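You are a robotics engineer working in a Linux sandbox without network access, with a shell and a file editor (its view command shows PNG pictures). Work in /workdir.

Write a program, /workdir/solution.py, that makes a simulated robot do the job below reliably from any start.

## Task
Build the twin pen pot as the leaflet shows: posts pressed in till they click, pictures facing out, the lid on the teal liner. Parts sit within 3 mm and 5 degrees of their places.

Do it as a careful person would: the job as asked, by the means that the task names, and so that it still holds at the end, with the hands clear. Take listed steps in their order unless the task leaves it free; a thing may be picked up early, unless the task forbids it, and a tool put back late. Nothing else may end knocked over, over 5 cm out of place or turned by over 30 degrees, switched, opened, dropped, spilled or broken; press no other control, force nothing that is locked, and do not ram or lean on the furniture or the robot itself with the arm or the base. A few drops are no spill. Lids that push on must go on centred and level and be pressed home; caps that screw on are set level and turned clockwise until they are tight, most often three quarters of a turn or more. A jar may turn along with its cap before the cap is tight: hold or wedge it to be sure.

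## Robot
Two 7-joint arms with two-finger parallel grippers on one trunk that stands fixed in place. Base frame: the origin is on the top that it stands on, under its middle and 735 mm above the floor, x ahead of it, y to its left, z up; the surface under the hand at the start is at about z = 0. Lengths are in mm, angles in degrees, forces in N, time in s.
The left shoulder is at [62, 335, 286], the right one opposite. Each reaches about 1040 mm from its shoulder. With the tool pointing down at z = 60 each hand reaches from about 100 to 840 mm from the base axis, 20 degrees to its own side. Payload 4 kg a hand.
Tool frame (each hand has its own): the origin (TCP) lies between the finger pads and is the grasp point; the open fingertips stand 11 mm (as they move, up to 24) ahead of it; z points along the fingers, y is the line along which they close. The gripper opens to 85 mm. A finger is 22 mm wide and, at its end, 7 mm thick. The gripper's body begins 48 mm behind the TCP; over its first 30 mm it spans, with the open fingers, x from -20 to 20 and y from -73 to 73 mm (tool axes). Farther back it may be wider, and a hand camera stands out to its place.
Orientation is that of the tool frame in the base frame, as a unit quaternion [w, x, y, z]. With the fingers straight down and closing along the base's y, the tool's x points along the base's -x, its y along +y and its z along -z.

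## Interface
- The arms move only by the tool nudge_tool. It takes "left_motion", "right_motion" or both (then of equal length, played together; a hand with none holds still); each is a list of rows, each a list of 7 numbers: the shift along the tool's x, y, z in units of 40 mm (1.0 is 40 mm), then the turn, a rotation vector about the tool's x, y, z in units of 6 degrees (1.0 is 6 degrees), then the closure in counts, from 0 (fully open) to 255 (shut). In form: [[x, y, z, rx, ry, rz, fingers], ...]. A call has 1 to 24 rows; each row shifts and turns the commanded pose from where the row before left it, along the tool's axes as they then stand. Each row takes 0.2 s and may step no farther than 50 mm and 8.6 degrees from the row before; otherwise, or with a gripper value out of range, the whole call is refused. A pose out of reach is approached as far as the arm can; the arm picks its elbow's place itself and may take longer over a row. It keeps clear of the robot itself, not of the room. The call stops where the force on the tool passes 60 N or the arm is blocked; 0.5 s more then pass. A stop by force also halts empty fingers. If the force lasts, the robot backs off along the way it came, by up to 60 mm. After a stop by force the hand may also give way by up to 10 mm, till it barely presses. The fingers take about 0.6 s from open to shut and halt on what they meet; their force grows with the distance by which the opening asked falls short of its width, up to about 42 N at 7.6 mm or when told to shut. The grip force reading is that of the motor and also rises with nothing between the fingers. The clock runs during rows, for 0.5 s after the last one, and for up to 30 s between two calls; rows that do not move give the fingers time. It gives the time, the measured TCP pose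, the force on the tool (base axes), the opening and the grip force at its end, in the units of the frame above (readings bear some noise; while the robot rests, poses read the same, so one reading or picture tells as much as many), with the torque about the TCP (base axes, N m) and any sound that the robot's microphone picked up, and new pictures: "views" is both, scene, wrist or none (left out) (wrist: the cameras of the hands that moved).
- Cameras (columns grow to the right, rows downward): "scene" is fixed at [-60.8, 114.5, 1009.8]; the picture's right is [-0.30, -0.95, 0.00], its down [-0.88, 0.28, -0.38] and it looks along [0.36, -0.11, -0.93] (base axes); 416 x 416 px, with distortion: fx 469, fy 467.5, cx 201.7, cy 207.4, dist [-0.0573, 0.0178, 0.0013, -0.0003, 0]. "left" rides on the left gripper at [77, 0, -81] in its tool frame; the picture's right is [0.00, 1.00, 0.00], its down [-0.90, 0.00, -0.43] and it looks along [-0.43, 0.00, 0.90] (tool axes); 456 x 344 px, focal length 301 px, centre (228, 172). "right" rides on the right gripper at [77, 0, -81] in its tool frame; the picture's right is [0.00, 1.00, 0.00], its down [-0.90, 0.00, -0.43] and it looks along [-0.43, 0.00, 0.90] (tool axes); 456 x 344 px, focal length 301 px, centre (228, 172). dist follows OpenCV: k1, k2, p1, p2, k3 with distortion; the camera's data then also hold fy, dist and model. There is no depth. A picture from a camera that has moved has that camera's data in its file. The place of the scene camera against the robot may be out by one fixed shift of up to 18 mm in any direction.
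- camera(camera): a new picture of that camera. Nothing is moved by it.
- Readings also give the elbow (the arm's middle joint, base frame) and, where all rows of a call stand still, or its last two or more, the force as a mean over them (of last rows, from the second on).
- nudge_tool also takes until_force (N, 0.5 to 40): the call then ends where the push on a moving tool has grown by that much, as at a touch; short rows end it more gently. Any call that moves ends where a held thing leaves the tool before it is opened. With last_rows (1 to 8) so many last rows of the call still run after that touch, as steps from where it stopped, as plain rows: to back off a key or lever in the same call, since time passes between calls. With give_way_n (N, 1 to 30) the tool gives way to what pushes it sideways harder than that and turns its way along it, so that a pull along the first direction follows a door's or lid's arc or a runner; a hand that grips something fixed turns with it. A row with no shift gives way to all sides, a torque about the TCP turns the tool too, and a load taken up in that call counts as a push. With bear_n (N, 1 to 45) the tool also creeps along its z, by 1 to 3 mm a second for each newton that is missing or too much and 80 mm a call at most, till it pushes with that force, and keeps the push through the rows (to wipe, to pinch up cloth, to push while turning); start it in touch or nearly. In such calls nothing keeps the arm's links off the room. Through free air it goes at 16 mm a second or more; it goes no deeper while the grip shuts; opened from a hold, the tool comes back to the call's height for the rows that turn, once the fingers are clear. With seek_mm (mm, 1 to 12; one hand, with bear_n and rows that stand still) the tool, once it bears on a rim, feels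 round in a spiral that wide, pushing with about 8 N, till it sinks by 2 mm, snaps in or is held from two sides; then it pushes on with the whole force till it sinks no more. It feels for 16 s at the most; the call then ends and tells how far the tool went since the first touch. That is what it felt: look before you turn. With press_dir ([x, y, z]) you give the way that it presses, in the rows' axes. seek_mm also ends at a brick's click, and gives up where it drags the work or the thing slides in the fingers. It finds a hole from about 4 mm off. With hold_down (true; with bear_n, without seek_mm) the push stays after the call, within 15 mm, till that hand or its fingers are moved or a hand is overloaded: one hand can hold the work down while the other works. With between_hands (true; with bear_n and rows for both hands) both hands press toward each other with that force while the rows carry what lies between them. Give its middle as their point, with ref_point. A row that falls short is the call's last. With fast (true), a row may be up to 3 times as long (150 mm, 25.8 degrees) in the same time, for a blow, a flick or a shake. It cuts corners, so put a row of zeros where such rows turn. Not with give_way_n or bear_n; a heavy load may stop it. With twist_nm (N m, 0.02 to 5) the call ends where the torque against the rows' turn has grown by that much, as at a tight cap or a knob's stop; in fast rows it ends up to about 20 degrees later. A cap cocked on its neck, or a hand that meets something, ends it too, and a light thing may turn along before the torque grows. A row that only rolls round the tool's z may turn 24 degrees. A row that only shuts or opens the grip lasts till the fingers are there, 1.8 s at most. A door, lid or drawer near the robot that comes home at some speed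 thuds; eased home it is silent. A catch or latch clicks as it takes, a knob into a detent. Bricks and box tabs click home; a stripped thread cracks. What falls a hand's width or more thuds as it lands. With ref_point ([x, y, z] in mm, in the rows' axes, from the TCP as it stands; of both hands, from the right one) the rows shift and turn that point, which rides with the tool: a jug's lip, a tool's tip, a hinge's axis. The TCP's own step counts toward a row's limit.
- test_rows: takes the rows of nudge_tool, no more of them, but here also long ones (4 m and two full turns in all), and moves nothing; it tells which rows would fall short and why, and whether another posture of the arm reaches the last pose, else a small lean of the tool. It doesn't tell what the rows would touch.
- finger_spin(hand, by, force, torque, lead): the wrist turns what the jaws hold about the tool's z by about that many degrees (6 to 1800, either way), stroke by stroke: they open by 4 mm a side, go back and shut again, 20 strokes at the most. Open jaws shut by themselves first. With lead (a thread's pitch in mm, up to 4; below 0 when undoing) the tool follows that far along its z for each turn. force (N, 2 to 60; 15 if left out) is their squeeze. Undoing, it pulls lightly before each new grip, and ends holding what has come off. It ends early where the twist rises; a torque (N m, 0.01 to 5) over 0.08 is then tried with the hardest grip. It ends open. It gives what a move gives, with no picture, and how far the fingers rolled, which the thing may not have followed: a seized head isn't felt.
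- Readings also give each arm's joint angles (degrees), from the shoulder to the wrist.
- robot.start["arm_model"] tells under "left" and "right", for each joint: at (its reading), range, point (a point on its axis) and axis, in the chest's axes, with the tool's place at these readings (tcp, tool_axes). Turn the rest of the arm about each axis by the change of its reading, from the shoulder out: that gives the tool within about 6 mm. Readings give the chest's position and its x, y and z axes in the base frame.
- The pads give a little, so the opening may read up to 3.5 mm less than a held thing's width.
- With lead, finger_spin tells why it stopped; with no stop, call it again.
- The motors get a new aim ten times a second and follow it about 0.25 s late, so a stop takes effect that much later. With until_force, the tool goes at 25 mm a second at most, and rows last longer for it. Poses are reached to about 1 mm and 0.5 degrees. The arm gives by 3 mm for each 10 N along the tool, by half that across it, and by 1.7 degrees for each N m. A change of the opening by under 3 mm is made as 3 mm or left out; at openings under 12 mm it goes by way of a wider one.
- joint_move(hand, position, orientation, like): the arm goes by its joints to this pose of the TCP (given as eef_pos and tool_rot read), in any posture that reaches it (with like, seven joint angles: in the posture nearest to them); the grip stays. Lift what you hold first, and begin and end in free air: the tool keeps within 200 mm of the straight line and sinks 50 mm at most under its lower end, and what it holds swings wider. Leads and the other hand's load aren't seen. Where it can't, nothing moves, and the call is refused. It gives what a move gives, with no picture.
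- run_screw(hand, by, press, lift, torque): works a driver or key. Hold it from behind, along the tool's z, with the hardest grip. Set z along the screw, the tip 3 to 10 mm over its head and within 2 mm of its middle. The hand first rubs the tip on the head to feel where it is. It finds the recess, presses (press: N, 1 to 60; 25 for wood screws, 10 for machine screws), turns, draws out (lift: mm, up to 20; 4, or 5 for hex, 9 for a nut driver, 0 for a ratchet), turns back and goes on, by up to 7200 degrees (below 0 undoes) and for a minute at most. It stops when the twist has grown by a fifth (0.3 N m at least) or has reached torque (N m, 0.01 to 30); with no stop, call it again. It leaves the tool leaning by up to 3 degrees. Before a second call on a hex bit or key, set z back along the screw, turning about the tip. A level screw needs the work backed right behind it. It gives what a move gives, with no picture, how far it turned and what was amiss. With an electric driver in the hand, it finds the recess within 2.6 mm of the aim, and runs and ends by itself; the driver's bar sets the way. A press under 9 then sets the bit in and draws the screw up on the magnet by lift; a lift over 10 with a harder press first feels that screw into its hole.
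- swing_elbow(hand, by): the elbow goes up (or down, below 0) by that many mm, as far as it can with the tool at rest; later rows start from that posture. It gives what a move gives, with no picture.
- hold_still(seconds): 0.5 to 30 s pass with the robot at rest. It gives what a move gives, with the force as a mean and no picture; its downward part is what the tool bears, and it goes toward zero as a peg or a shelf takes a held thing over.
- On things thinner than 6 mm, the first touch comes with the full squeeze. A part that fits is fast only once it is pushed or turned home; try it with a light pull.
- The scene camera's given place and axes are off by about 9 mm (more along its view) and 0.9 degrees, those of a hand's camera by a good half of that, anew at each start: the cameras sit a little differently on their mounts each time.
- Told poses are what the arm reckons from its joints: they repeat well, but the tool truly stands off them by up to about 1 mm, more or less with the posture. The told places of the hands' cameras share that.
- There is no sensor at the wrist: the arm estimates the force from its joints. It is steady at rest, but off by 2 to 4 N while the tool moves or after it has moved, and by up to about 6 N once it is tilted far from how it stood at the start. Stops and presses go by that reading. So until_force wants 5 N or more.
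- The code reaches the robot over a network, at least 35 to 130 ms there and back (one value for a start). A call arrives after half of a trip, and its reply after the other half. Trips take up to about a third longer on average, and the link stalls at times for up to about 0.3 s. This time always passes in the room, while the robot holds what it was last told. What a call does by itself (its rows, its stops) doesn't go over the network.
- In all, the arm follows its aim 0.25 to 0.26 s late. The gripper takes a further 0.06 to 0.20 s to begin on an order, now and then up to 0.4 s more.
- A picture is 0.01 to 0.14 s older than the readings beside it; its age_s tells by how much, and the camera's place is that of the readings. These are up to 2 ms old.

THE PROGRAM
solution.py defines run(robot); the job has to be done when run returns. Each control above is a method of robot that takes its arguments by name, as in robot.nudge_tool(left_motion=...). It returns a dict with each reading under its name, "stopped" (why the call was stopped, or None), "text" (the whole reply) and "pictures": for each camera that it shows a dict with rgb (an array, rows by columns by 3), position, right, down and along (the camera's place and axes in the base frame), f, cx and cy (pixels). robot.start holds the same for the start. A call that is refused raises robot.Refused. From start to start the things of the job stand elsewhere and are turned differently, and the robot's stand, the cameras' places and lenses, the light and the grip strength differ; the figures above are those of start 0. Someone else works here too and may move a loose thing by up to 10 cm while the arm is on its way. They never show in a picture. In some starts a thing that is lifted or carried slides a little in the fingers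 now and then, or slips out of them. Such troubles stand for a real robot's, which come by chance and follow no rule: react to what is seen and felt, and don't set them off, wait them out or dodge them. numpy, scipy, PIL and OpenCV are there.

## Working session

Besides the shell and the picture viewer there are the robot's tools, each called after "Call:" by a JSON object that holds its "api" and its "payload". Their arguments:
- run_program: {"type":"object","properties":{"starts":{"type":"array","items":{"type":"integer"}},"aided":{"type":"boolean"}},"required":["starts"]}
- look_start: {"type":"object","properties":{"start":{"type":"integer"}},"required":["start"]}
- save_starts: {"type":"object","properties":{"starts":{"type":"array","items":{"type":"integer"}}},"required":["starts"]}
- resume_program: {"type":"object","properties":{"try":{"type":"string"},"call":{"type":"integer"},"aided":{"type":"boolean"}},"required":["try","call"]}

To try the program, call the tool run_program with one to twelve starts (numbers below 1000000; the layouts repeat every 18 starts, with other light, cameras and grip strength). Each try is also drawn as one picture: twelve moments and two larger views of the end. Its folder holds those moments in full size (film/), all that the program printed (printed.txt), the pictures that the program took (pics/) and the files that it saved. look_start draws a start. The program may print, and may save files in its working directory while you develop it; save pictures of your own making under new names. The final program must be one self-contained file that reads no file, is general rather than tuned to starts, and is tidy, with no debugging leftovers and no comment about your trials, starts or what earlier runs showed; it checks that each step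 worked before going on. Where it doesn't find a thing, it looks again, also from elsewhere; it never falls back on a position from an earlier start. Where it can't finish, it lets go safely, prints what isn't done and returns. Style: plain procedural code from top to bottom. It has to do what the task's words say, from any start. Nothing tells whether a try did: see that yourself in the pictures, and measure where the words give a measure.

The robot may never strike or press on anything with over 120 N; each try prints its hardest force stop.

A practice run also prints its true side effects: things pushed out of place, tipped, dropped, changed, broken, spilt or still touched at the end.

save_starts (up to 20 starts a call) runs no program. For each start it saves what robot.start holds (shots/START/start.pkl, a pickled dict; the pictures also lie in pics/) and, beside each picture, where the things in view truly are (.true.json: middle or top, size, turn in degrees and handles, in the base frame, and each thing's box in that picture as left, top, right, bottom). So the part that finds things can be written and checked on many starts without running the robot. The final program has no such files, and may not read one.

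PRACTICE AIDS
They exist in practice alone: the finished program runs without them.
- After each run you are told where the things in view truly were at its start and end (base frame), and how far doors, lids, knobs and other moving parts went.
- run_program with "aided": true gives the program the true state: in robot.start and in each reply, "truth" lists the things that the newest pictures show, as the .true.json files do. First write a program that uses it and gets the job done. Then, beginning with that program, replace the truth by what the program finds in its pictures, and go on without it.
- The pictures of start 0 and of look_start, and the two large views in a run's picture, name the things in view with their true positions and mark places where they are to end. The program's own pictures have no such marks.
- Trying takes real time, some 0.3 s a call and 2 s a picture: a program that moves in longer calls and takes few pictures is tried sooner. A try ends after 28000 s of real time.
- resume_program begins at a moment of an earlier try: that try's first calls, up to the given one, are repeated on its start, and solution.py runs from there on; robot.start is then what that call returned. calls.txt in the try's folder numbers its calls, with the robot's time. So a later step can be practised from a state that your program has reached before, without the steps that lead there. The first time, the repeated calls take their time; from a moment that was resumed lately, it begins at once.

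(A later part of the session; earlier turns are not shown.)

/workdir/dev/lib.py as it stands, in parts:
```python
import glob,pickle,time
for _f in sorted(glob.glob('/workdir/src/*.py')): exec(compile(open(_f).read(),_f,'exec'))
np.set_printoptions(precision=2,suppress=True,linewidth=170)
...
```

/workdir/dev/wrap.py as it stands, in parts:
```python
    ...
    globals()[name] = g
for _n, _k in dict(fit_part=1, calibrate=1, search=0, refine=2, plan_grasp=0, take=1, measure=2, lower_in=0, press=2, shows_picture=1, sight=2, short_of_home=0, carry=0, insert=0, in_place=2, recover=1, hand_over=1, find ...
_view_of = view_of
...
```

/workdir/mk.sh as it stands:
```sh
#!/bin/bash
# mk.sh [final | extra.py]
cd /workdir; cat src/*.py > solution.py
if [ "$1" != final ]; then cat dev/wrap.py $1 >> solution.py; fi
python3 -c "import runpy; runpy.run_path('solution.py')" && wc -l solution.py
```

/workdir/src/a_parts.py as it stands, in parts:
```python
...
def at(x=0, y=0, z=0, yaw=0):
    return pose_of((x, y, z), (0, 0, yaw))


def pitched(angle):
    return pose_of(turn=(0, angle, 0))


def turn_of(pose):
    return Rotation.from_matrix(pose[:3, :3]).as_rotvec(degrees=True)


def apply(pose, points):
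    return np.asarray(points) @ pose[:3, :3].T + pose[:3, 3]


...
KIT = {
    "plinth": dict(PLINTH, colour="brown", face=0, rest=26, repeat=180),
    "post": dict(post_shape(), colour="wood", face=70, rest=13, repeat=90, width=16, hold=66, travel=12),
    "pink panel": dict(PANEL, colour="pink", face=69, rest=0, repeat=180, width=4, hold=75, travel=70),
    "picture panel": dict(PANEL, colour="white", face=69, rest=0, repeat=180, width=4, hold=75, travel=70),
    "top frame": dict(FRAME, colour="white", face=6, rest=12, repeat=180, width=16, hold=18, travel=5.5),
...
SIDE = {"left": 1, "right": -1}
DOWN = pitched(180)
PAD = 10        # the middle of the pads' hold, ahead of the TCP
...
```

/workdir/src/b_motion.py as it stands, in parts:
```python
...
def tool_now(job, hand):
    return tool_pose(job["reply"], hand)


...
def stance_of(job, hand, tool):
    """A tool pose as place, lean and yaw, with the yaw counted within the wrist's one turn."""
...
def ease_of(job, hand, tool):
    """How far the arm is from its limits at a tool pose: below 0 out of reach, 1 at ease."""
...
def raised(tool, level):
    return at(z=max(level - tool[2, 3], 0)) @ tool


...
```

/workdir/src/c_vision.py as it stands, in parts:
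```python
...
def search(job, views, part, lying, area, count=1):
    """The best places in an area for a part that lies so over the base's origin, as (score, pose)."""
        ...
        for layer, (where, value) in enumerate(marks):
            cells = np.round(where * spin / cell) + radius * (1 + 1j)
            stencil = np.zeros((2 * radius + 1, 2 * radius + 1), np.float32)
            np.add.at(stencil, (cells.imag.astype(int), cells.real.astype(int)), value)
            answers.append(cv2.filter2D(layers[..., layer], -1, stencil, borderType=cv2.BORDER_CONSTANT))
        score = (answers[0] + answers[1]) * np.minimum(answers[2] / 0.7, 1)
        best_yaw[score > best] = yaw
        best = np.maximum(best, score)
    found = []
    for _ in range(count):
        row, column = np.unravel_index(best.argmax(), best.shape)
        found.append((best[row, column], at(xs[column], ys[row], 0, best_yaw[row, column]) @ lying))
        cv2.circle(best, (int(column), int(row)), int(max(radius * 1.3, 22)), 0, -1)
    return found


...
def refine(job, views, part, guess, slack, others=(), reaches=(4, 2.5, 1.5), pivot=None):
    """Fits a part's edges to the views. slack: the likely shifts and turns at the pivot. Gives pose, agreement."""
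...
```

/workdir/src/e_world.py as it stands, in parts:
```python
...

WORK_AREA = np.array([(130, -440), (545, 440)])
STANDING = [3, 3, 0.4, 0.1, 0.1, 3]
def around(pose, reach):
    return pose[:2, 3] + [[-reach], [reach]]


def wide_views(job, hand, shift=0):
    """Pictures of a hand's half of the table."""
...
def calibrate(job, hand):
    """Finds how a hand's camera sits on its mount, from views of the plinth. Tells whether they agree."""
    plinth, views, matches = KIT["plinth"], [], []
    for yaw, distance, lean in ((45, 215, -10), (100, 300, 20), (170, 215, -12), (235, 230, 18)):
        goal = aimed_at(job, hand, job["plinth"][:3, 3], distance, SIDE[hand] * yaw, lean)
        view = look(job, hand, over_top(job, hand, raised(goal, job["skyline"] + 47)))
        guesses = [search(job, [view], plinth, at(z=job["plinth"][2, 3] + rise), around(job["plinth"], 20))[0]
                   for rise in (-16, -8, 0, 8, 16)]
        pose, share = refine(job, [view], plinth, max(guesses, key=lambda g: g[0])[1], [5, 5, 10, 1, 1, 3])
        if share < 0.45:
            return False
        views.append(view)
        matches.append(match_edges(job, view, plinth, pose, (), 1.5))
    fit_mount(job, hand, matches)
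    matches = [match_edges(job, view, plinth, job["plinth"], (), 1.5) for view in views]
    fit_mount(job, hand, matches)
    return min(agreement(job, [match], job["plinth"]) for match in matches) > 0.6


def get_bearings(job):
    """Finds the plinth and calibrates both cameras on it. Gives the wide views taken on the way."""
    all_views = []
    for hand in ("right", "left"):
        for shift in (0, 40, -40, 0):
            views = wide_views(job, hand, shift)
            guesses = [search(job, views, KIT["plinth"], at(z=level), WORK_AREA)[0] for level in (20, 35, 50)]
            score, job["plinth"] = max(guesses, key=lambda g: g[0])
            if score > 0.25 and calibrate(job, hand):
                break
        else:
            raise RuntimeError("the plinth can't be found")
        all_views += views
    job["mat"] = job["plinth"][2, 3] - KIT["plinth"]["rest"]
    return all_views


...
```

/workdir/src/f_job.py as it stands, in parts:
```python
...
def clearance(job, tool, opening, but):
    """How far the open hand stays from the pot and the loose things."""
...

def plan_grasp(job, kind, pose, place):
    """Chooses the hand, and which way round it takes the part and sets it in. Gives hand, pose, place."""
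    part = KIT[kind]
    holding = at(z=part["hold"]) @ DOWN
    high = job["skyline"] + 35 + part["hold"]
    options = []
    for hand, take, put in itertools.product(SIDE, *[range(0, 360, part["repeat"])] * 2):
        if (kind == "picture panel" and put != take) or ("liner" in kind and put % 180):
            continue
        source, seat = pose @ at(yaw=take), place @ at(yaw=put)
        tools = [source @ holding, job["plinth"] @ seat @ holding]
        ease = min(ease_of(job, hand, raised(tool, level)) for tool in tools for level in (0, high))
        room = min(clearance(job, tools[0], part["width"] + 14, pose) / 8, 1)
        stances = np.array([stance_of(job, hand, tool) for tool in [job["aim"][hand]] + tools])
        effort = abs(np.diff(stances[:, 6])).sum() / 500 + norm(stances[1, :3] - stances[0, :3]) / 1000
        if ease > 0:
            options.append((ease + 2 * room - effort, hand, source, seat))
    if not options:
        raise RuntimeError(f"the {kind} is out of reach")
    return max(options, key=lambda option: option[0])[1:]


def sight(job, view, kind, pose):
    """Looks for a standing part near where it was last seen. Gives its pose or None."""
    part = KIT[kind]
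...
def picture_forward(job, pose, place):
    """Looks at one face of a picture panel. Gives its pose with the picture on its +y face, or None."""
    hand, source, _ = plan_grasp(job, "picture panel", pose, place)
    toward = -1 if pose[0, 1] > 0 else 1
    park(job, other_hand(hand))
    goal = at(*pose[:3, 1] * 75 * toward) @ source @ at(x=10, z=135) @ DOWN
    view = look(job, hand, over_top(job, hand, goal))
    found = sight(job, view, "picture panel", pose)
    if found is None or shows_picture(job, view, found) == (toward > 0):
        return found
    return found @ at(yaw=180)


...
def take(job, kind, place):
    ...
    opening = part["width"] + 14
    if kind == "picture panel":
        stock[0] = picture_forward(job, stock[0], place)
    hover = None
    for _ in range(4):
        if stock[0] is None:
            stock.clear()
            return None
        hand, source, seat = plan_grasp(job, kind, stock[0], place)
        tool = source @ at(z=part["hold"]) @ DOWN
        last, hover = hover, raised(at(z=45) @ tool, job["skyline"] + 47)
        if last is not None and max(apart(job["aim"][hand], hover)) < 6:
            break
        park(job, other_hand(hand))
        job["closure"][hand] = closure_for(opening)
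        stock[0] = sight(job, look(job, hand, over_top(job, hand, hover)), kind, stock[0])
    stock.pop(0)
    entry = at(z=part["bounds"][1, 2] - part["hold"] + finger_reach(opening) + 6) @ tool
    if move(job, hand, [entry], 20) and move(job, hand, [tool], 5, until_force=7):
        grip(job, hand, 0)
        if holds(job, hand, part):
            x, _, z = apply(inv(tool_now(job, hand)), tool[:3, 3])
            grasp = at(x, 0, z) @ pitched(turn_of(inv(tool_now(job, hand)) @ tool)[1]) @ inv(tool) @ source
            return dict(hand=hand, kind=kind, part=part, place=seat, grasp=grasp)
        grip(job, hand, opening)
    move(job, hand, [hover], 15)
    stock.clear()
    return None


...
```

Call:
{"api": "run_program", "payload": {"starts": [1], "aided": true}}

```text
start 1: the program ran to its end; ended at 110 s after 21 calls; force stops 0; side effects: none; picture: runs/009_start1/film.png
truly, at the start (base frame, mm): pen pot plinth middle [310.0, 98.0, 22.0], turned -90.0 degrees; picture panel middle [445.0, -170.0, 44.0], turned -90.0 degrees; picture panel middle [385.0, -170.0, 44.0], turned -90.0 degrees; picture panel middle [325.0, -170.0, 44.0], turned -90.0 degrees; picture panel middle [265.0, -170.0, 44.0], turned -90.0 degrees; pink panel middle [445.0, -262.0, 44.0], turned -90.0 degrees; pink panel middle [385.0, -262.0, 44.0], turned -90.0 degrees; pink panel middle [325.0, -262.0, 44.0], turned -90.0 degrees; white top frame middle [435.0, 255.0, 24.0], turned -90.0 degrees; red liner middle [435.0, 124.0, 53.0], turned -90.0 degrees; teal liner middle [435.0, 44.0, 53.0], turned -90.0 degrees; liner lid middle [255.0, -262.0, 21.0], turned -90.0 degrees; grooved post middle [280.0, 232.0, 54.0], turned -90.0 degrees; grooved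 post middle [280.0, 280.0, 54.0], turned -90.0 degrees; grooved post middle [280.0, 328.0, 54.0], turned -90.0 degrees; grooved post middle [335.0, 232.0, 54.0], turned -90.0 degrees
truly, at the end (base frame, mm): pen pot plinth middle [310.0, 98.0, 22.0], turned -90.0 degrees; picture panel middle [445.0, -170.0, 44.0], turned -90.0 degrees; picture panel middle [385.0, -170.0, 44.0], turned -90.0 degrees; picture panel middle [325.0, -170.0, 44.0], turned -90.0 degrees; picture panel middle [265.0, -170.0, 44.0], turned -90.0 degrees; pink panel middle [445.0, -262.0, 44.0], turned -90.0 degrees; pink panel middle [385.0, -262.0, 44.0], turned -90.0 degrees; pink panel middle [325.0, -262.0, 44.0], turned -90.0 degrees; white top frame middle [435.0, 255.0, 24.0], turned -90.0 degrees; red liner middle [435.0, 124.0, 53.0], turned -90.0 degrees; teal liner middle [435.0, 44.0, 53.0], turned -90.0 degrees; liner lid middle [255.0, -262.0, 21.0], turned -90.0 degrees; grooved post middle [280.0, 232.0, 54.0], turned -90.0 degrees; grooved post middle [335.0, 232.0, 54.0], turned -90.0 degrees; grooved post middle [335.0, 328.0, 54.0], turned -90.0 degrees; blue craft board middle [355.0, 0.0, 11.0], turned -90.0 degrees
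                                                                                                                                                                                                                                                                                                                                                                                                                                                                                                                                                                                                                                                                                                                                                                                                                                                                                                                                                                                                                                                                                                                                                                                                                                                                                                                                                                                                                                                                                                                                                                                                                                                                                                                                                                                                                                                                                                                                                                                                                                                                                                                                                                                                                                                                                                                                                                                                                                                                             
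END built 0 real 118 s cpu 44 {'left': '[-5.67 -4.64 7.53|0.3 0.0 0.2]', 'right': '[4.39 -1.65 8.88|-0.2 -0.0 -0.1]'}
```

```bash
cd /workdir; cut -c1-420 runs/009_start1/printed.txt | grep -v "^ *$" | grep -v "^ #.*search"; wc -l src/*
```

```text
#5 search -> ((0.25,[382.00 -260.00 20.00|0.0 0.0 90.0]))
#5 search -> ((0.32,[274.00 68.00 35.00|0.0 0.0 90.0]))
#5 search -> ((0.33,[274.00 66.00 50.00|0.0 0.0 90.0]))
 #6 refine (v6) brown -> ([303.92 97.98 41.79|0.1 -0.3 -0.4],0.92)
 #7 refine (v7) brown -> ([305.75 99.02 44.16|0.2 -0.2 -0.4],0.97)
 #8 refine (v8) brown -> ([313.97 103.10 42.02|0.1 -0.4 -0.5],0.95)
 #9 refine (v9) brown -> ([313.70 100.11 43.66|0.3 0.2 -0.3],0.96)
#9 calibrate right -> True
#13 search -> ((0.27,[306.00 106.00 20.00|0.0 0.0 0.0]))
#13 search -> ((0.47,[306.00 106.00 35.00|0.0 0.0 0.0]))
#13 search -> ((0.60,[306.00 104.00 50.00|0.0 0.0 0.0]))
 #14 refine (v14) brown -> ([306.32 102.80 44.25|0.2 -0.2 -0.1],0.98)
 #15 refine (v15) brown -> ([303.50 103.24 42.65|0.4 0.2 -0.1],0.99)
 #16 refine (v16) brown -> ([308.58 93.17 44.24|0.1 0.3 -0.1],0.99)
 #17 refine (v17) brown -> ([311.46 91.18 42.78|-0.3 0.2 -0.0],0.99)
#17 calibrate left -> True
#17 search -> ((0.58,[280.00 329.00 21.83|0.0 0.0 0.0]),(0.58,[280.00 281.00 21.83|0.0 0.0 0.0]),(0.58,[280.00 233.00 21.83|0.0 0.0 0.0]),(0.52,[335.00 328.00 21.83|0.0 0.0 0.0]),(0.52,[335.00 280.00 21.83|0.0 0.0 0.0]),(0.52,[335.00 233.00 21.83|0.0 0.0 0.0]),(0.21,[336.00 441.00 21.83|0.0 0.0 45.0]),(0.15,[285.00 445.00 21.83|0.0 0.0 7.5]))
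#17 search -> ((0.72,[324.00 -261.00 8.83|0.0 0.0 90.0]),(0.72,[384.00 -262.00 8.83|0.0 0.0 90.0]),(0.67,[444.00 -262.00 8.83|0.0 0.0 90.0]),(0.32,[465.00 129.00 8.83|0.0 0.0 90.0]),(0.18,[548.00 -70.00 8.83|0.0 0.0 86.9]))
#17 search -> ((0.81,[265.00 -169.00 8.83|0.0 0.0 90.0]),(0.81,[325.00 -170.00 8.83|0.0 0.0 90.0]),(0.79,[444.00 -170.00 8.83|0.0 0.0 90.0]),(0.79,[385.00 -170.00 8.83|0.0 0.0 90.0]),(0.51,[534.00 -140.00 8.83|0.0 0.0 0.0]),(0.51,[545.00 104.00 8.83|0.0 0.0 71.4]))
#17 search -> ((0.82,[434.00 256.00 20.83|0.0 0.0 0.0]),(0.29,[560.00 -100.00 20.83|0.0 0.0 0.0]),(0.17,[580.00 12.00 20.83|0.0 0.0 2.1]))
#17 search -> ((0.82,[434.00 44.00 8.83|0.0 0.0 0.0]),(0.11,[423.00 -1.00 8.83|0.0 0.0 5.5]),(0.11,[391.00 40.00 8.83|0.0 0.0 5.5]))
#17 search -> ((0.84,[435.00 124.00 8.83|0.0 0.0 0.0]),(0.13,[431.00 167.00 8.83|0.0 0.0 0.0]),(0.11,[392.00 126.00 8.83|0.0 0.0 84.5]))
#17 search -> ((0.88,[254.00 -261.00 14.83|0.0 0.0 0.0]),(0.45,[546.00 -19.00 14.83|0.0 0.0 0.0]),(0.40,[560.00 -135.00 14.83|0.0 0.0 81.8]))
== call 17 t 90.6 post [32.00 -64.00 0.00|0.0 0.0 0.0]
Not done: the post is out of reach
END built 0 real 118 s cpu 44 {'left': '[-5.67 -4.64 7.53|0.3 0.0 0.2]', 'right': '[4.39 -1.65 8.88|-0.2 -0.0 -0.1]'}
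  159 src/a_parts.py
  145 src/b_motion.py
  192 src/c_vision.py
   36 src/d_hand.py
  105 src/e_world.py
  238 src/f_job.py
  875 total
```

```bash
cd /workdir; cat > dev/ed.py <<'EOF'
import re,glob
def rep(old,new,count=1):
    hits=[f for f in glob.glob('/workdir/src/*.py') if old in open(f).read()]
    assert len(hits)==1,(hits,old)
    s=open(hits[0]).read(); assert s.count(old)==count,(s.count(old),old)
    open(hits[0],'w').write(s.replace(old,new))
def fun(name,new):
    """replace whole top-level function"""
    for f in glob.glob('/workdir/src/*.py'):
        s=open(f).read()
        m=re.search(r'^def '+name+r'\(.*?(?=^\S|\Z)',s,re.S|re.M)
        if m:
            open(f,'w').write(s[:m.start()]+(new.strip('\n')+'\n\n\n' if new.strip() else '')+s[m.end():]); return
    raise KeyError(name)
EOF
python3 - <<'EOF'
exec(open('/workdir/dev/ed.py').read())
rep('''    found = []
    for _ in range(count):
        row, column''','''    best[:radius] = best[-radius:] = best[:, :radius] = best[:, -radius:] = 0
    found = []
    for _ in range(count):
        row, column''')
rep('around(job["plinth"], 20))[0]','around(job["plinth"], 40))[0]')
rep('(545, 440)','(530, 440)')
fun('get_bearings','''
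def spot_plinth(job, views):
    """Finds the plinth roughly, in single views of a camera that needn't be calibrated yet."""
    for view in reversed(views):
        guesses = [search(job, [view], KIT["plinth"], at(z=level), WORK_AREA)[0] for level in (24, 44)]
        score, pose = max(guesses, key=lambda guess: guess[0])
        pose, share = refine(job, [view], KIT["plinth"], pose, [5, 5, 15, 1, 1, 3])
        if score > 0.25 and share > 0.65:
            job["plinth"] = pose
            return True
    return False


def get_bearings(job):
    """Finds the plinth and calibrates both cameras on it. Gives the wide views taken on the way."""
    all_views = []
    for hand in ("right", "left"):
        for shift in (0, 40, -40, 0):
            views = wide_views(job, hand, shift)
            if spot_plinth(job, views) and calibrate(job, hand):
                break
        else:
            raise RuntimeError("the plinth can't be found")
        all_views += views
    job["mat"] = job["plinth"][2, 3] - KIT["plinth"]["rest"]
    return all_views
''')
fun('plan_grasp','''
def plan_grasp(job, kind, pose, place):
    """Chooses the hand and the way round that it takes the part and sets it in. Gives the load to be."""
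    part = KIT[kind]
    high = job["skyline"] + 35 + part["hold"]
    turns = range(0, 360, part["repeat"])
    options = []
    for hand, take, put, lean in itertools.product(SIDE, turns, turns, (0, -8, 8)):
        if (kind == "picture panel" and put != take) or ("liner" in kind and put % 180):
            continue
        holding = at(z=part["hold"] - PAD + abs(lean) / 8) @ pitched(lean) @ at(z=PAD) @ DOWN
        tools = [pose @ at(yaw=take) @ holding, job["plinth"] @ place @ at(yaw=put) @ holding]
        ease = min(ease_of(job, hand, raised(tool, level)) for tool in tools for level in (0, high))
        if ease <= 0:
            continue
        room = min(clearance(job, tools[0], part["width"] + 14, pose) / 8, 1)
        stances = np.array([stance_of(job, hand, tool) for tool in [job["aim"][hand]] + tools])
        effort = abs(np.diff(stances[:, 6])).sum() / 500 + norm(stances[1, :3] - stances[0, :3]) / 1000 + abs(lean) / 20
        options.append((ease + 2 * room - effort, dict(hand=hand, kind=kind, part=part, tool=tools[0],
                                                       place=place @ at(yaw=put), grasp=inv(holding))))
    if not options:
        raise RuntimeError(f"the {kind} is out of reach")
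    return max(options, key=lambda option: option[0])[1]
''')
rep('''    hand, source, _ = plan_grasp(job, "picture panel", pose, place)
''','''    load = plan_grasp(job, "picture panel", pose, place)
    hand = load["hand"]
''')
rep('@ source @ at(x=10, z=135) @ DOWN','@ at(z=60) @ load["tool"] @ at(x=-10)')
rep('''        hand, source, seat = plan_grasp(job, kind, stock[0], place)
        tool = source @ at(z=part["hold"]) @ DOWN
''','''        load = plan_grasp(job, kind, stock[0], place)
        hand, tool = load["hand"], load["tool"]
''')
rep('''            x, _, z = apply(inv(tool_now(job, hand)), tool[:3, 3])
            grasp = at(x, 0, z) @ pitched(turn_of(inv(tool_now(job, hand)) @ tool)[1]) @ inv(tool) @ source
            return dict(hand=hand, kind=kind, part=part, place=seat, grasp=grasp)
''','''            miss = inv(tool_now(job, hand)) @ tool
            load["grasp"] = at(miss[0, 3], 0, miss[2, 3]) @ pitched(turn_of(miss)[1]) @ load["grasp"]
            return load
''')
EOF
sed -i 's/calibrate=1, search=0,/calibrate=1,/' dev/wrap.py; sed -i "s/print('\\\\n' \* 3 + ' ' \* 2500)/print(' ' * 2400)/" dev/wrap.py; ./mk.sh
```

```text
946 solution.py
```

Call:
{"api": "run_program", "payload": {"starts": [1], "aided": true}}

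```text
start 1: the program ran to its end; ended at 720 s after 284 calls; force stops 0; side effects: twin liner teal is still touched; picture: runs/010_start1/film.png
truly, at the start (base frame, mm): pen pot plinth middle [310.0, 98.0, 22.0], turned -90.0 degrees; picture panel middle [445.0, -170.0, 44.0], turned -90.0 degrees; picture panel middle [385.0, -170.0, 44.0], turned -90.0 degrees; picture panel middle [325.0, -170.0, 44.0], turned -90.0 degrees; picture panel middle [265.0, -170.0, 44.0], turned -90.0 degrees; pink panel middle [445.0, -262.0, 44.0], turned -90.0 degrees; pink panel middle [385.0, -262.0, 44.0], turned -90.0 degrees; pink panel middle [325.0, -262.0, 44.0], turned -90.0 degrees; white top frame middle [435.0, 255.0, 24.0], turned -90.0 degrees; red liner middle [435.0, 124.0, 53.0], turned -90.0 degrees; teal liner middle [435.0, 44.0, 53.0], turned -90.0 degrees; liner lid middle [255.0, -262.0, 21.0], turned -90.0 degrees; grooved post middle [280.0, 232.0, 54.0], turned -90.0 degrees; grooved post middle [280.0, 280.0, 54.0], turned -90.0 degrees; grooved post middle [280.0, 328.0, 54.0], turned -90.0 degrees; grooved post middle [335.0, 232.0, 54.0], turned -90.0 degrees
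truly, at the end (base frame, mm): pen pot plinth middle [311.0, 99.0, 22.0], turned -90.0 degrees; picture panel middle [279.0, 67.0, 70.0], turned -91.0 degrees; picture panel middle [343.0, 131.0, 70.0], turned 90.0 degrees; picture panel middle [343.0, 67.0, 70.0], turned 90.0 degrees; picture panel middle [279.0, 131.0, 70.0], turned -91.0 degrees; pink panel middle [310.0, 35.0, 70.0], turned -1.0 degrees; pink panel middle [312.0, 163.0, 70.0], turned -1.0 degrees; white top frame middle [311.0, 100.0, 134.0], turned -91.0 degrees; red liner middle [435.0, 124.0, 53.0], turned -90.0 degrees; teal liner middle [311.0, 68.0, 175.0], turned -91.0 degrees; liner lid middle [255.0, -262.0, 21.0], turned -90.0 degrees; grooved post middle [278.0, 35.0, 67.0], turned -90.0 degrees; grooved post middle [279.0, 99.0, 67.0], turned -91.0 degrees; grooved post middle [279.0, 163.0, 67.0], turned -91.0 degrees; grooved post middle [343.0, 163.0, 67.0], turned -90.0 degrees; grooved post middle [342.0, 35.0, 67.0], turned -90.0 degrees
                                                                                                                                                                                                                                                                                                                                                                                                                                                                                                                                                                                                                                                                                                                                                                                                                                                                                                                                                                                                                                                                                                                                                                                                                                                                                                                                                                                                         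                                                                                                                                                                                                                                                                                                                                                                                                                                                                                                                                                                                                                                                                                                                                                                                                                                                                                                                                                                                                                                                                   
END built 14 real 875 s cpu 85 {'left': '[-5.35 -5.95 7.78|0.1 -0.0 0.1]', 'right': '[4.52 -0.63 8.77|0.0 -0.0 -0.4]'}
```

```bash
cd /workdir && ls && ls runs && wc -l src/*.py && cat src/a_parts.py src/b_motion.py
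```

```text
dev
mk.sh
pics
runs
shots
solution.py
src
start0
002_start16
004_start0
005_start0
006_start1
007_start1
008_start0
009_start1
010_start1
  159 src/a_parts.py
  145 src/b_motion.py
  193 src/c_vision.py
   36 src/d_hand.py
  115 src/e_world.py
  241 src/f_job.py
  889 total
"""Builds the twin pen pot: posts, pink panels, picture panels, top frame, liners, lid.

Each part is found by matching its known shape to the pictures of the hand cameras, which are
first calibrated on the plinth. Lengths are in mm, angles in degrees, poses are 4 x 4 matrices.
"""
import itertools

import cv2
import numpy as np
from numpy.linalg import inv, norm
from scipy.optimize import least_squares
from scipy.spatial import cKDTree
from scipy.spatial.transform import Rotation


# ---------------------------------------------------------------- poses

def pose_of(shift=(0, 0, 0), turn=(0, 0, 0)):
    pose = np.eye(4)
    pose[:3, :3] = cv2.Rodrigues(np.radians(np.array(turn, float)))[0]
    pose[:3, 3] = shift
    return pose


def at(x=0, y=0, z=0, yaw=0):
    return pose_of((x, y, z), (0, 0, yaw))


def pitched(angle):
    return pose_of(turn=(0, angle, 0))


def turn_of(pose):
    return Rotation.from_matrix(pose[:3, :3]).as_rotvec(degrees=True)


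def apply(pose, points):
    return np.asarray(points) @ pose[:3, :3].T + pose[:3, 3]


def apart(a, b):
    """The distance and the angle between two poses."""
    return norm(a[:3, 3] - b[:3, 3]), norm(turn_of(inv(a) @ b))


# ---------------------------------------------------------------- the kit

def box(x, y, low, high, size_x, size_y):
    return [(x - size_x / 2, y - size_y / 2, low), (x + size_x / 2, y + size_y / 2, high)]


def loop(corners):
    return list(zip(corners, corners[1:] + corners[:1]))


def rim(x, y, z, size_x, size_y):
    return loop([(x + a * size_x / 2, y + b * size_y / 2, z) for a, b in CORNERS])


def wires(low, high, size_x, size_y):
    """The twelve edges of a box."""
    under, over = rim(0, 0, low, size_x, size_y), rim(0, 0, high, size_x, size_y)
    return under + over + [(a[0], b[0]) for a, b in zip(under, over)]


def shape_of(edges, solids):
    """Points along the edges of a part, with the boxes that it is made of."""
    points, ways, weights = [], [], []
    for a, b in np.array(edges, float):
        length = norm(b - a)
        count = max(3, int(length / 2.5))
        margin = min(0.3, 1.5 / length)
        points += [a + t * (b - a) for t in np.linspace(margin, 1 - margin, count)]
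        ways += [(b - a) / length] * count
        weights += [(3 / count) ** 0.5] * count
    solids = np.array(solids, float)
    return dict(points=np.array(points), ways=np.array(ways), weights=np.array(weights), solids=solids,
                bounds=np.array([solids[:, 0].min(0), solids[:, 1].max(0)]))


def post_shape():
    side = [((8, -8, 70), (8, -3.5, 70)), ((8, 3.5, 70), (8, 8, 70)), ((4, -3.5, 70), (4, 3.5, 70)),
            ((8, 8, 0), (8, 8, 70)), ((5, -5, -12), (5, 5, -12)), ((5, 5, -12), (5, 5, 0))]
    for s in (-1, 1):
        side += [((4, 3.5 * s, 70), (8, 3.5 * s, 70)), ((8, 2.4 * s, 0), (8, 2.4 * s, 66)),
                 ((8, 2.4 * s, 0), (8, 8 * s, 0))]
    edges = [apply(at(yaw=yaw), edge) for yaw in (0, 90, 180, 270) for edge in side]
    solids = [box(0, 0, -12, 0, 10, 10), box(0, 0, 0, 70, 8, 8), box(0, 0, 70, 73, 6, 6),
              box(0, 0, 73, 75.5, 4.5, 4.5)]
    for a, b in CORNERS:
        solids += [box(5.2 * a, 5.2 * b, 0, 66, 5.6, 5.6), box(5.75 * a, 5.75 * b, 65, 70, 4.5, 4.5)]
    return shape_of(edges, solids)


CORNERS = [(-1, -1), (1, -1), (1, 1), (-1, 1)]
HOLES = [(x, y) for y in (-64, 0, 64) for x in (32, -32)]
PLINTH = shape_of(wires(-26, 0, 96, 160) + [e for x, y in HOLES for e in rim(x, y, 0, 10.4, 10.4)],
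                  [box(0, 0, -26, 0, 96, 160)])
PANEL = shape_of(wires(0, 69, 55, 4), [box(0, 0, 0, 69, 55, 4)])
FRAME = shape_of(wires(0, 6, 82, 146) + [e for x, y in HOLES for e in rim(x, y, 6, 7.5, 7.5)]
                 + [e for y in (-32, 32) for z in (0, 6) for e in rim(0, y, z, 48, 48)],
                 [box(x, 0, 0, 6, 17, 146) for x in (-32.5, 32.5)]
                 + [box(0, y, 0, 6, 82, 17 if y else 16) for y in (-64.5, 0, 64.5)])
LINER = shape_of(wires(0, 88, 46, 46) + rim(0, 0, 88, 42, 42),
                 [box(x, 0, 0, 88, 2, 46) for x in (-22, 22)] + [box(0, y, 0, 88, 46, 2) for y in (-22, 22)]
                 + [box(0, 0, 0, 2, 46, 46)])
LID = shape_of(wires(0, 3, 46, 46), [box(0, 0, -6, 0, 41, 41), box(0, 0, 0, 3, 46, 46), box(0, 0, 3, 18.5, 15, 15)])

# A part's origin lies in the face that it rests on in the pot (the plinth's in its top), and the
# fingers close along its y. face: the level of its top face; rest: its origin over the mat as laid
# out; repeat: the turn after which it looks the same; width: between the fingers; hold: the level
# of the TCP; travel: from where it meets its seat to where it is home.
KIT = {
    "plinth": dict(PLINTH, colour="brown", face=0, rest=26, repeat=180),
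    "post": dict(post_shape(), colour="wood", face=70, rest=13, repeat=90, width=16, hold=66, travel=12),
    "pink panel": dict(PANEL, colour="pink", face=69, rest=0, repeat=180, width=4, hold=75, travel=70),
    "picture panel": dict(PANEL, colour="white", face=69, rest=0, repeat=180, width=4, hold=75, travel=70),
    "top frame": dict(FRAME, colour="white", face=6, rest=12, repeat=180, width=16, hold=18, travel=5.5),
    "teal liner": dict(LINER, colour="teal", face=88, rest=0, repeat=90, width=46, hold=98.5, travel=76),
    "red liner": dict(LINER, colour="red", face=88, rest=0, repeat=90, width=46, hold=98.5, travel=76),
    "lid": dict(LID, colour="white", face=3, rest=6, repeat=90, width=14, hold=29, travel=6),
}

# Ranges of log(red / green), of log(blue / green) and of the brightness over the picture's median.
COLOURS = {
    "brown": [(0.03, 0.6), (-0.5, 0.08), (0.2, 1.9)],
    "wood": [(0.08, 0.55), (-0.85, -0.14), (0.5, 9)],
    "pink": [(0.3, 0.8), (-0.17, 0.3), (0.5, 9)],
    "white": [(-0.13, 0.14), (-0.18, 0.14), (1.05, 9)],
    "teal": [(-2.5, -0.35), (-0.2, 0.2), (0.1, 9)],
    "red": [(0.68, 3), (-0.25, 0.5), (0.1, 9)],
}

# The leaflet's steps: which part goes where on the plinth. A panel's picture is on its +y face.
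STEPS = ([("post", at(x, y)) for x, y in HOLES]
         + [("pink panel", at(0, y)) for y in (64, 0, -64)]
         + [("picture panel", at(x, y, 0, -90 * np.sign(x))) for x in (-32, 32) for y in (32, -32)]
         + [("top frame", at(z=70)), ("teal liner", at(0, -32, 0, 90)), ("red liner", at(0, 32, 0, 90)),
            ("lid", at(0, -32, 88))])


# ---------------------------------------------------------------- the hands

SIDE = {"left": 1, "right": -1}
DOWN = pitched(180)
PAD = 10        # the middle of the pads' hold, ahead of the TCP
WRIST = 310     # the wrist joint, behind the TCP


def finger_reach(opening):
    """How far the fingertips stand ahead of the TCP."""
    return np.sqrt(57 ** 2 - (opening / 2 - 5) ** 2) - 33


def finger_solids(opening):
    tip, inner = finger_reach(opening), opening / 2
    layers = [(0, 7.5, 11, 0), (6, 16, 8, -7), (8, 24, 14, -34), (12, 50, 20, -52)]
    return np.array([box(0, s * (inner + (a + b) / 2), -48, tip + end, 2 * half, b - a)
                     for s in (-1, 1) for a, b, half, end in layers])

def tool_pose(reply, hand):
    w, x, y, z = reply[hand + "_tool_rot"]
    return pose_of(reply[hand + "_eef_pos"], Rotation.from_quat([x, y, z, w]).as_rotvec(degrees=True))


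def tool_now(job, hand):
    return tool_pose(job["reply"], hand)


def opening_now(job, hand):
    return job["reply"][hand + "_gripper_width"]


def wrist_of(job, hand, tool):
    """Where the wrist is from the shoulder, and that direction's bearing."""
    wrist = apply(tool, (0, 0, -WRIST)) - job["shoulder"][hand]
    return wrist, np.degrees(np.arctan2(wrist[1], wrist[0]))


def stance_of(job, hand, tool):
    """A tool pose as place, lean and yaw, with the yaw counted within the wrist's one turn."""
    axis = np.cross(tool[:3, 2], (0, 0, 1))
    lean = axis / (norm(axis) + 1e-12) * np.degrees(np.arctan2(norm(axis), -tool[2, 2]))
    upright = pose_of(turn=-lean) @ tool
    yaw = np.degrees(np.arctan2(-upright[1, 0], -upright[0, 0]))
    bearing = wrist_of(job, hand, tool)[1]
    return np.r_[tool[:3, 3], lean, bearing + (yaw - bearing) % 360]


def ease_of(job, hand, tool):
    """How far the arm is from its limits at a tool pose: below 0 out of reach, 1 at ease."""
    wrist, bearing = wrist_of(job, hand, tool)
    span = norm(wrist)
    twist = stance_of(job, hand, tool)[6] - bearing
    upper, fore = job["arm"]
    rise = np.arcsin(wrist[2] / span) + np.arccos(min((upper ** 2 + span ** 2 - fore ** 2) / (2 * upper * span), 1))
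    elbow = apply(at(yaw=bearing), (upper * np.cos(rise), 0, upper * np.sin(rise)))
    bend = np.degrees(np.arccos(np.clip((wrist - elbow) @ tool[:3, 2] / fore, -1, 1)))
    return min((span - 255) / 40, (705 - span) / 60, (165 - abs(twist - 180)) / 30, (113 - bend) / 15, 1)


# ---------------------------------------------------------------- moving

def line(job, hand, start, end, step):
    """The poses of the rows from one tool pose to another, with a soft start and end."""
    a, b = stance_of(job, hand, start), stance_of(job, hand, end)
    count = int(np.ceil(max(norm((b - a)[:3]) / step, (norm((b - a)[3:6]) + abs(b - a)[6]) / 8.2, 1)))
    stances = [a + (b - a) * t for t in np.r_[(np.arange(count) + 0.5) / count, 1]]
    return [pose_of(s[:3], s[3:6]) @ at(yaw=s[6]) @ DOWN for s in stances]


def drive(job, hand, path, views="none", **options):
    """Takes the tool through the poses, one a row. Tells whether it arrived."""
    steps = [inv(a) @ b for a, b in zip([job["aim"][hand]] + path, path)]
    rows = [np.r_[s[:3, 3] / 40, turn_of(s) / 6, job["closure"][hand]].tolist() for s in steps]
    stopped = None
    while rows and not stopped:
        batch, rows = rows[:24], rows[24:]
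        reply = job["robot"].nudge_tool(**{hand + "_motion": batch}, views="none" if rows else views, **options)
        job["reply"], stopped = reply, reply["stopped"]
        job["heard"] += [text for text in reply["text"].splitlines() if text.startswith("heard")]
    distance, angle = apart(path[-1], tool_now(job, hand))
    job["aim"][hand] = tool_now(job, hand) if stopped or distance > 6 or angle > 2 else path[-1]
    return not stopped and distance <= 6 and angle <= 2


def move(job, hand, goals, step=42, rest=0, **options):
    corners = [job["aim"][hand]] + goals
    path = [pose for a, b in zip(corners, goals) if max(apart(a, b)) > 0.01 for pose in line(job, hand, a, b, step)]
    return drive(job, hand, path + goals[-1:] * (rest if path else 1), **options)


def shake(goal):
    """A fading wobble about a pose, which frees the joints from sticking short of it."""
    return [at(*size * np.array([1, 0.8, 0.5])) @ goal for size in (1.2, -1, 0.8, -0.6, 0.4, -0.2, 0, 0)]


def closure_for(opening):
    return round(np.interp(opening, [0, 8.4, 25.2, 85], [255, 230, 180, 0]))


def grip(job, hand, opening):
    job["closure"][hand] = closure_for(opening)
    drive(job, hand, [job["aim"][hand]])


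def raised(tool, level):
    return at(z=max(level - tool[2, 3], 0)) @ tool


def over_top(job, hand, goal, below=25):
    """The corners of a way to a pose on which what hangs that far below the TCP clears everything."""
    level = job["skyline"] + 22 + below
    return [raised(job["aim"][hand], level), raised(goal, level), goal]


def park_pose(hand):
    return at(360, 540 * SIDE[hand], 290, 90 * SIDE[hand]) @ DOWN


def unwind(job, hand):
    """Parks an arm at its own side, with its elbow straight up."""
    side, tool = SIDE[hand], park_pose(hand)
    bearing = wrist_of(job, hand, tool)[1]
    twist = stance_of(job, hand, tool)[6] - bearing - 180
    job["reply"] = job["robot"].joint_move(
        hand=hand, position=tool[:3, 3].tolist(), like=[-side * bearing, 12, 0, 95, 0, 73, -side * twist],
        orientation=np.roll(Rotation.from_matrix(tool[:3, :3]).as_quat(), 1).tolist())
    job["aim"][hand] = tool_now(job, hand)


def park(job, hand):
    """Takes a hand out of the way to its own side, turning it no more than it has to."""
    goal = job["aim"][hand].copy()
    goal[:3, 3] = park_pose(hand)[:3, 3]
    if apart(goal, job["aim"][hand])[0] > 20:
        bearing = wrist_of(job, hand, park_pose(hand))[1]
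        yaw = np.clip(stance_of(job, hand, job["aim"][hand])[6], bearing + 40, bearing + 320)
        move(job, hand, over_top(job, hand, at(*goal[:3, 3], yaw) @ DOWN))


def other_hand(hand):
    return "left" if hand == "right" else "right"


def look(job, hand, goals, settle=False):
    """Moves through the poses and takes a picture at rest at the last."""
    if settle:
        arrived = drive(job, hand, line(job, hand, job["aim"][hand], goals[-1], 5) + shake(goals[-1]), "wrist")
    else:
        arrived = move(job, hand, goals, rest=2, views="wrist")
    if not arrived:
        drive(job, hand, [job["aim"][hand]], "wrist")
    distance, angle = apart(job["aim"][hand], tool_now(job, hand))
    if settle or distance > 1.3 or angle > 0.35:
        job["aim"][hand] = tool_now(job, hand)
    return view_of(job["reply"], hand)


def aimed_at(job, hand, target, distance, yaw, lean):
    """The tool pose from which the hand's camera sees a point in the clear part of its picture."""
    tool = at(yaw=yaw) @ pitched(lean) @ DOWN
    return at(*(target - apply(tool @ job["eye"][hand], (0, -0.1 * distance, distance)))) @ tool
```

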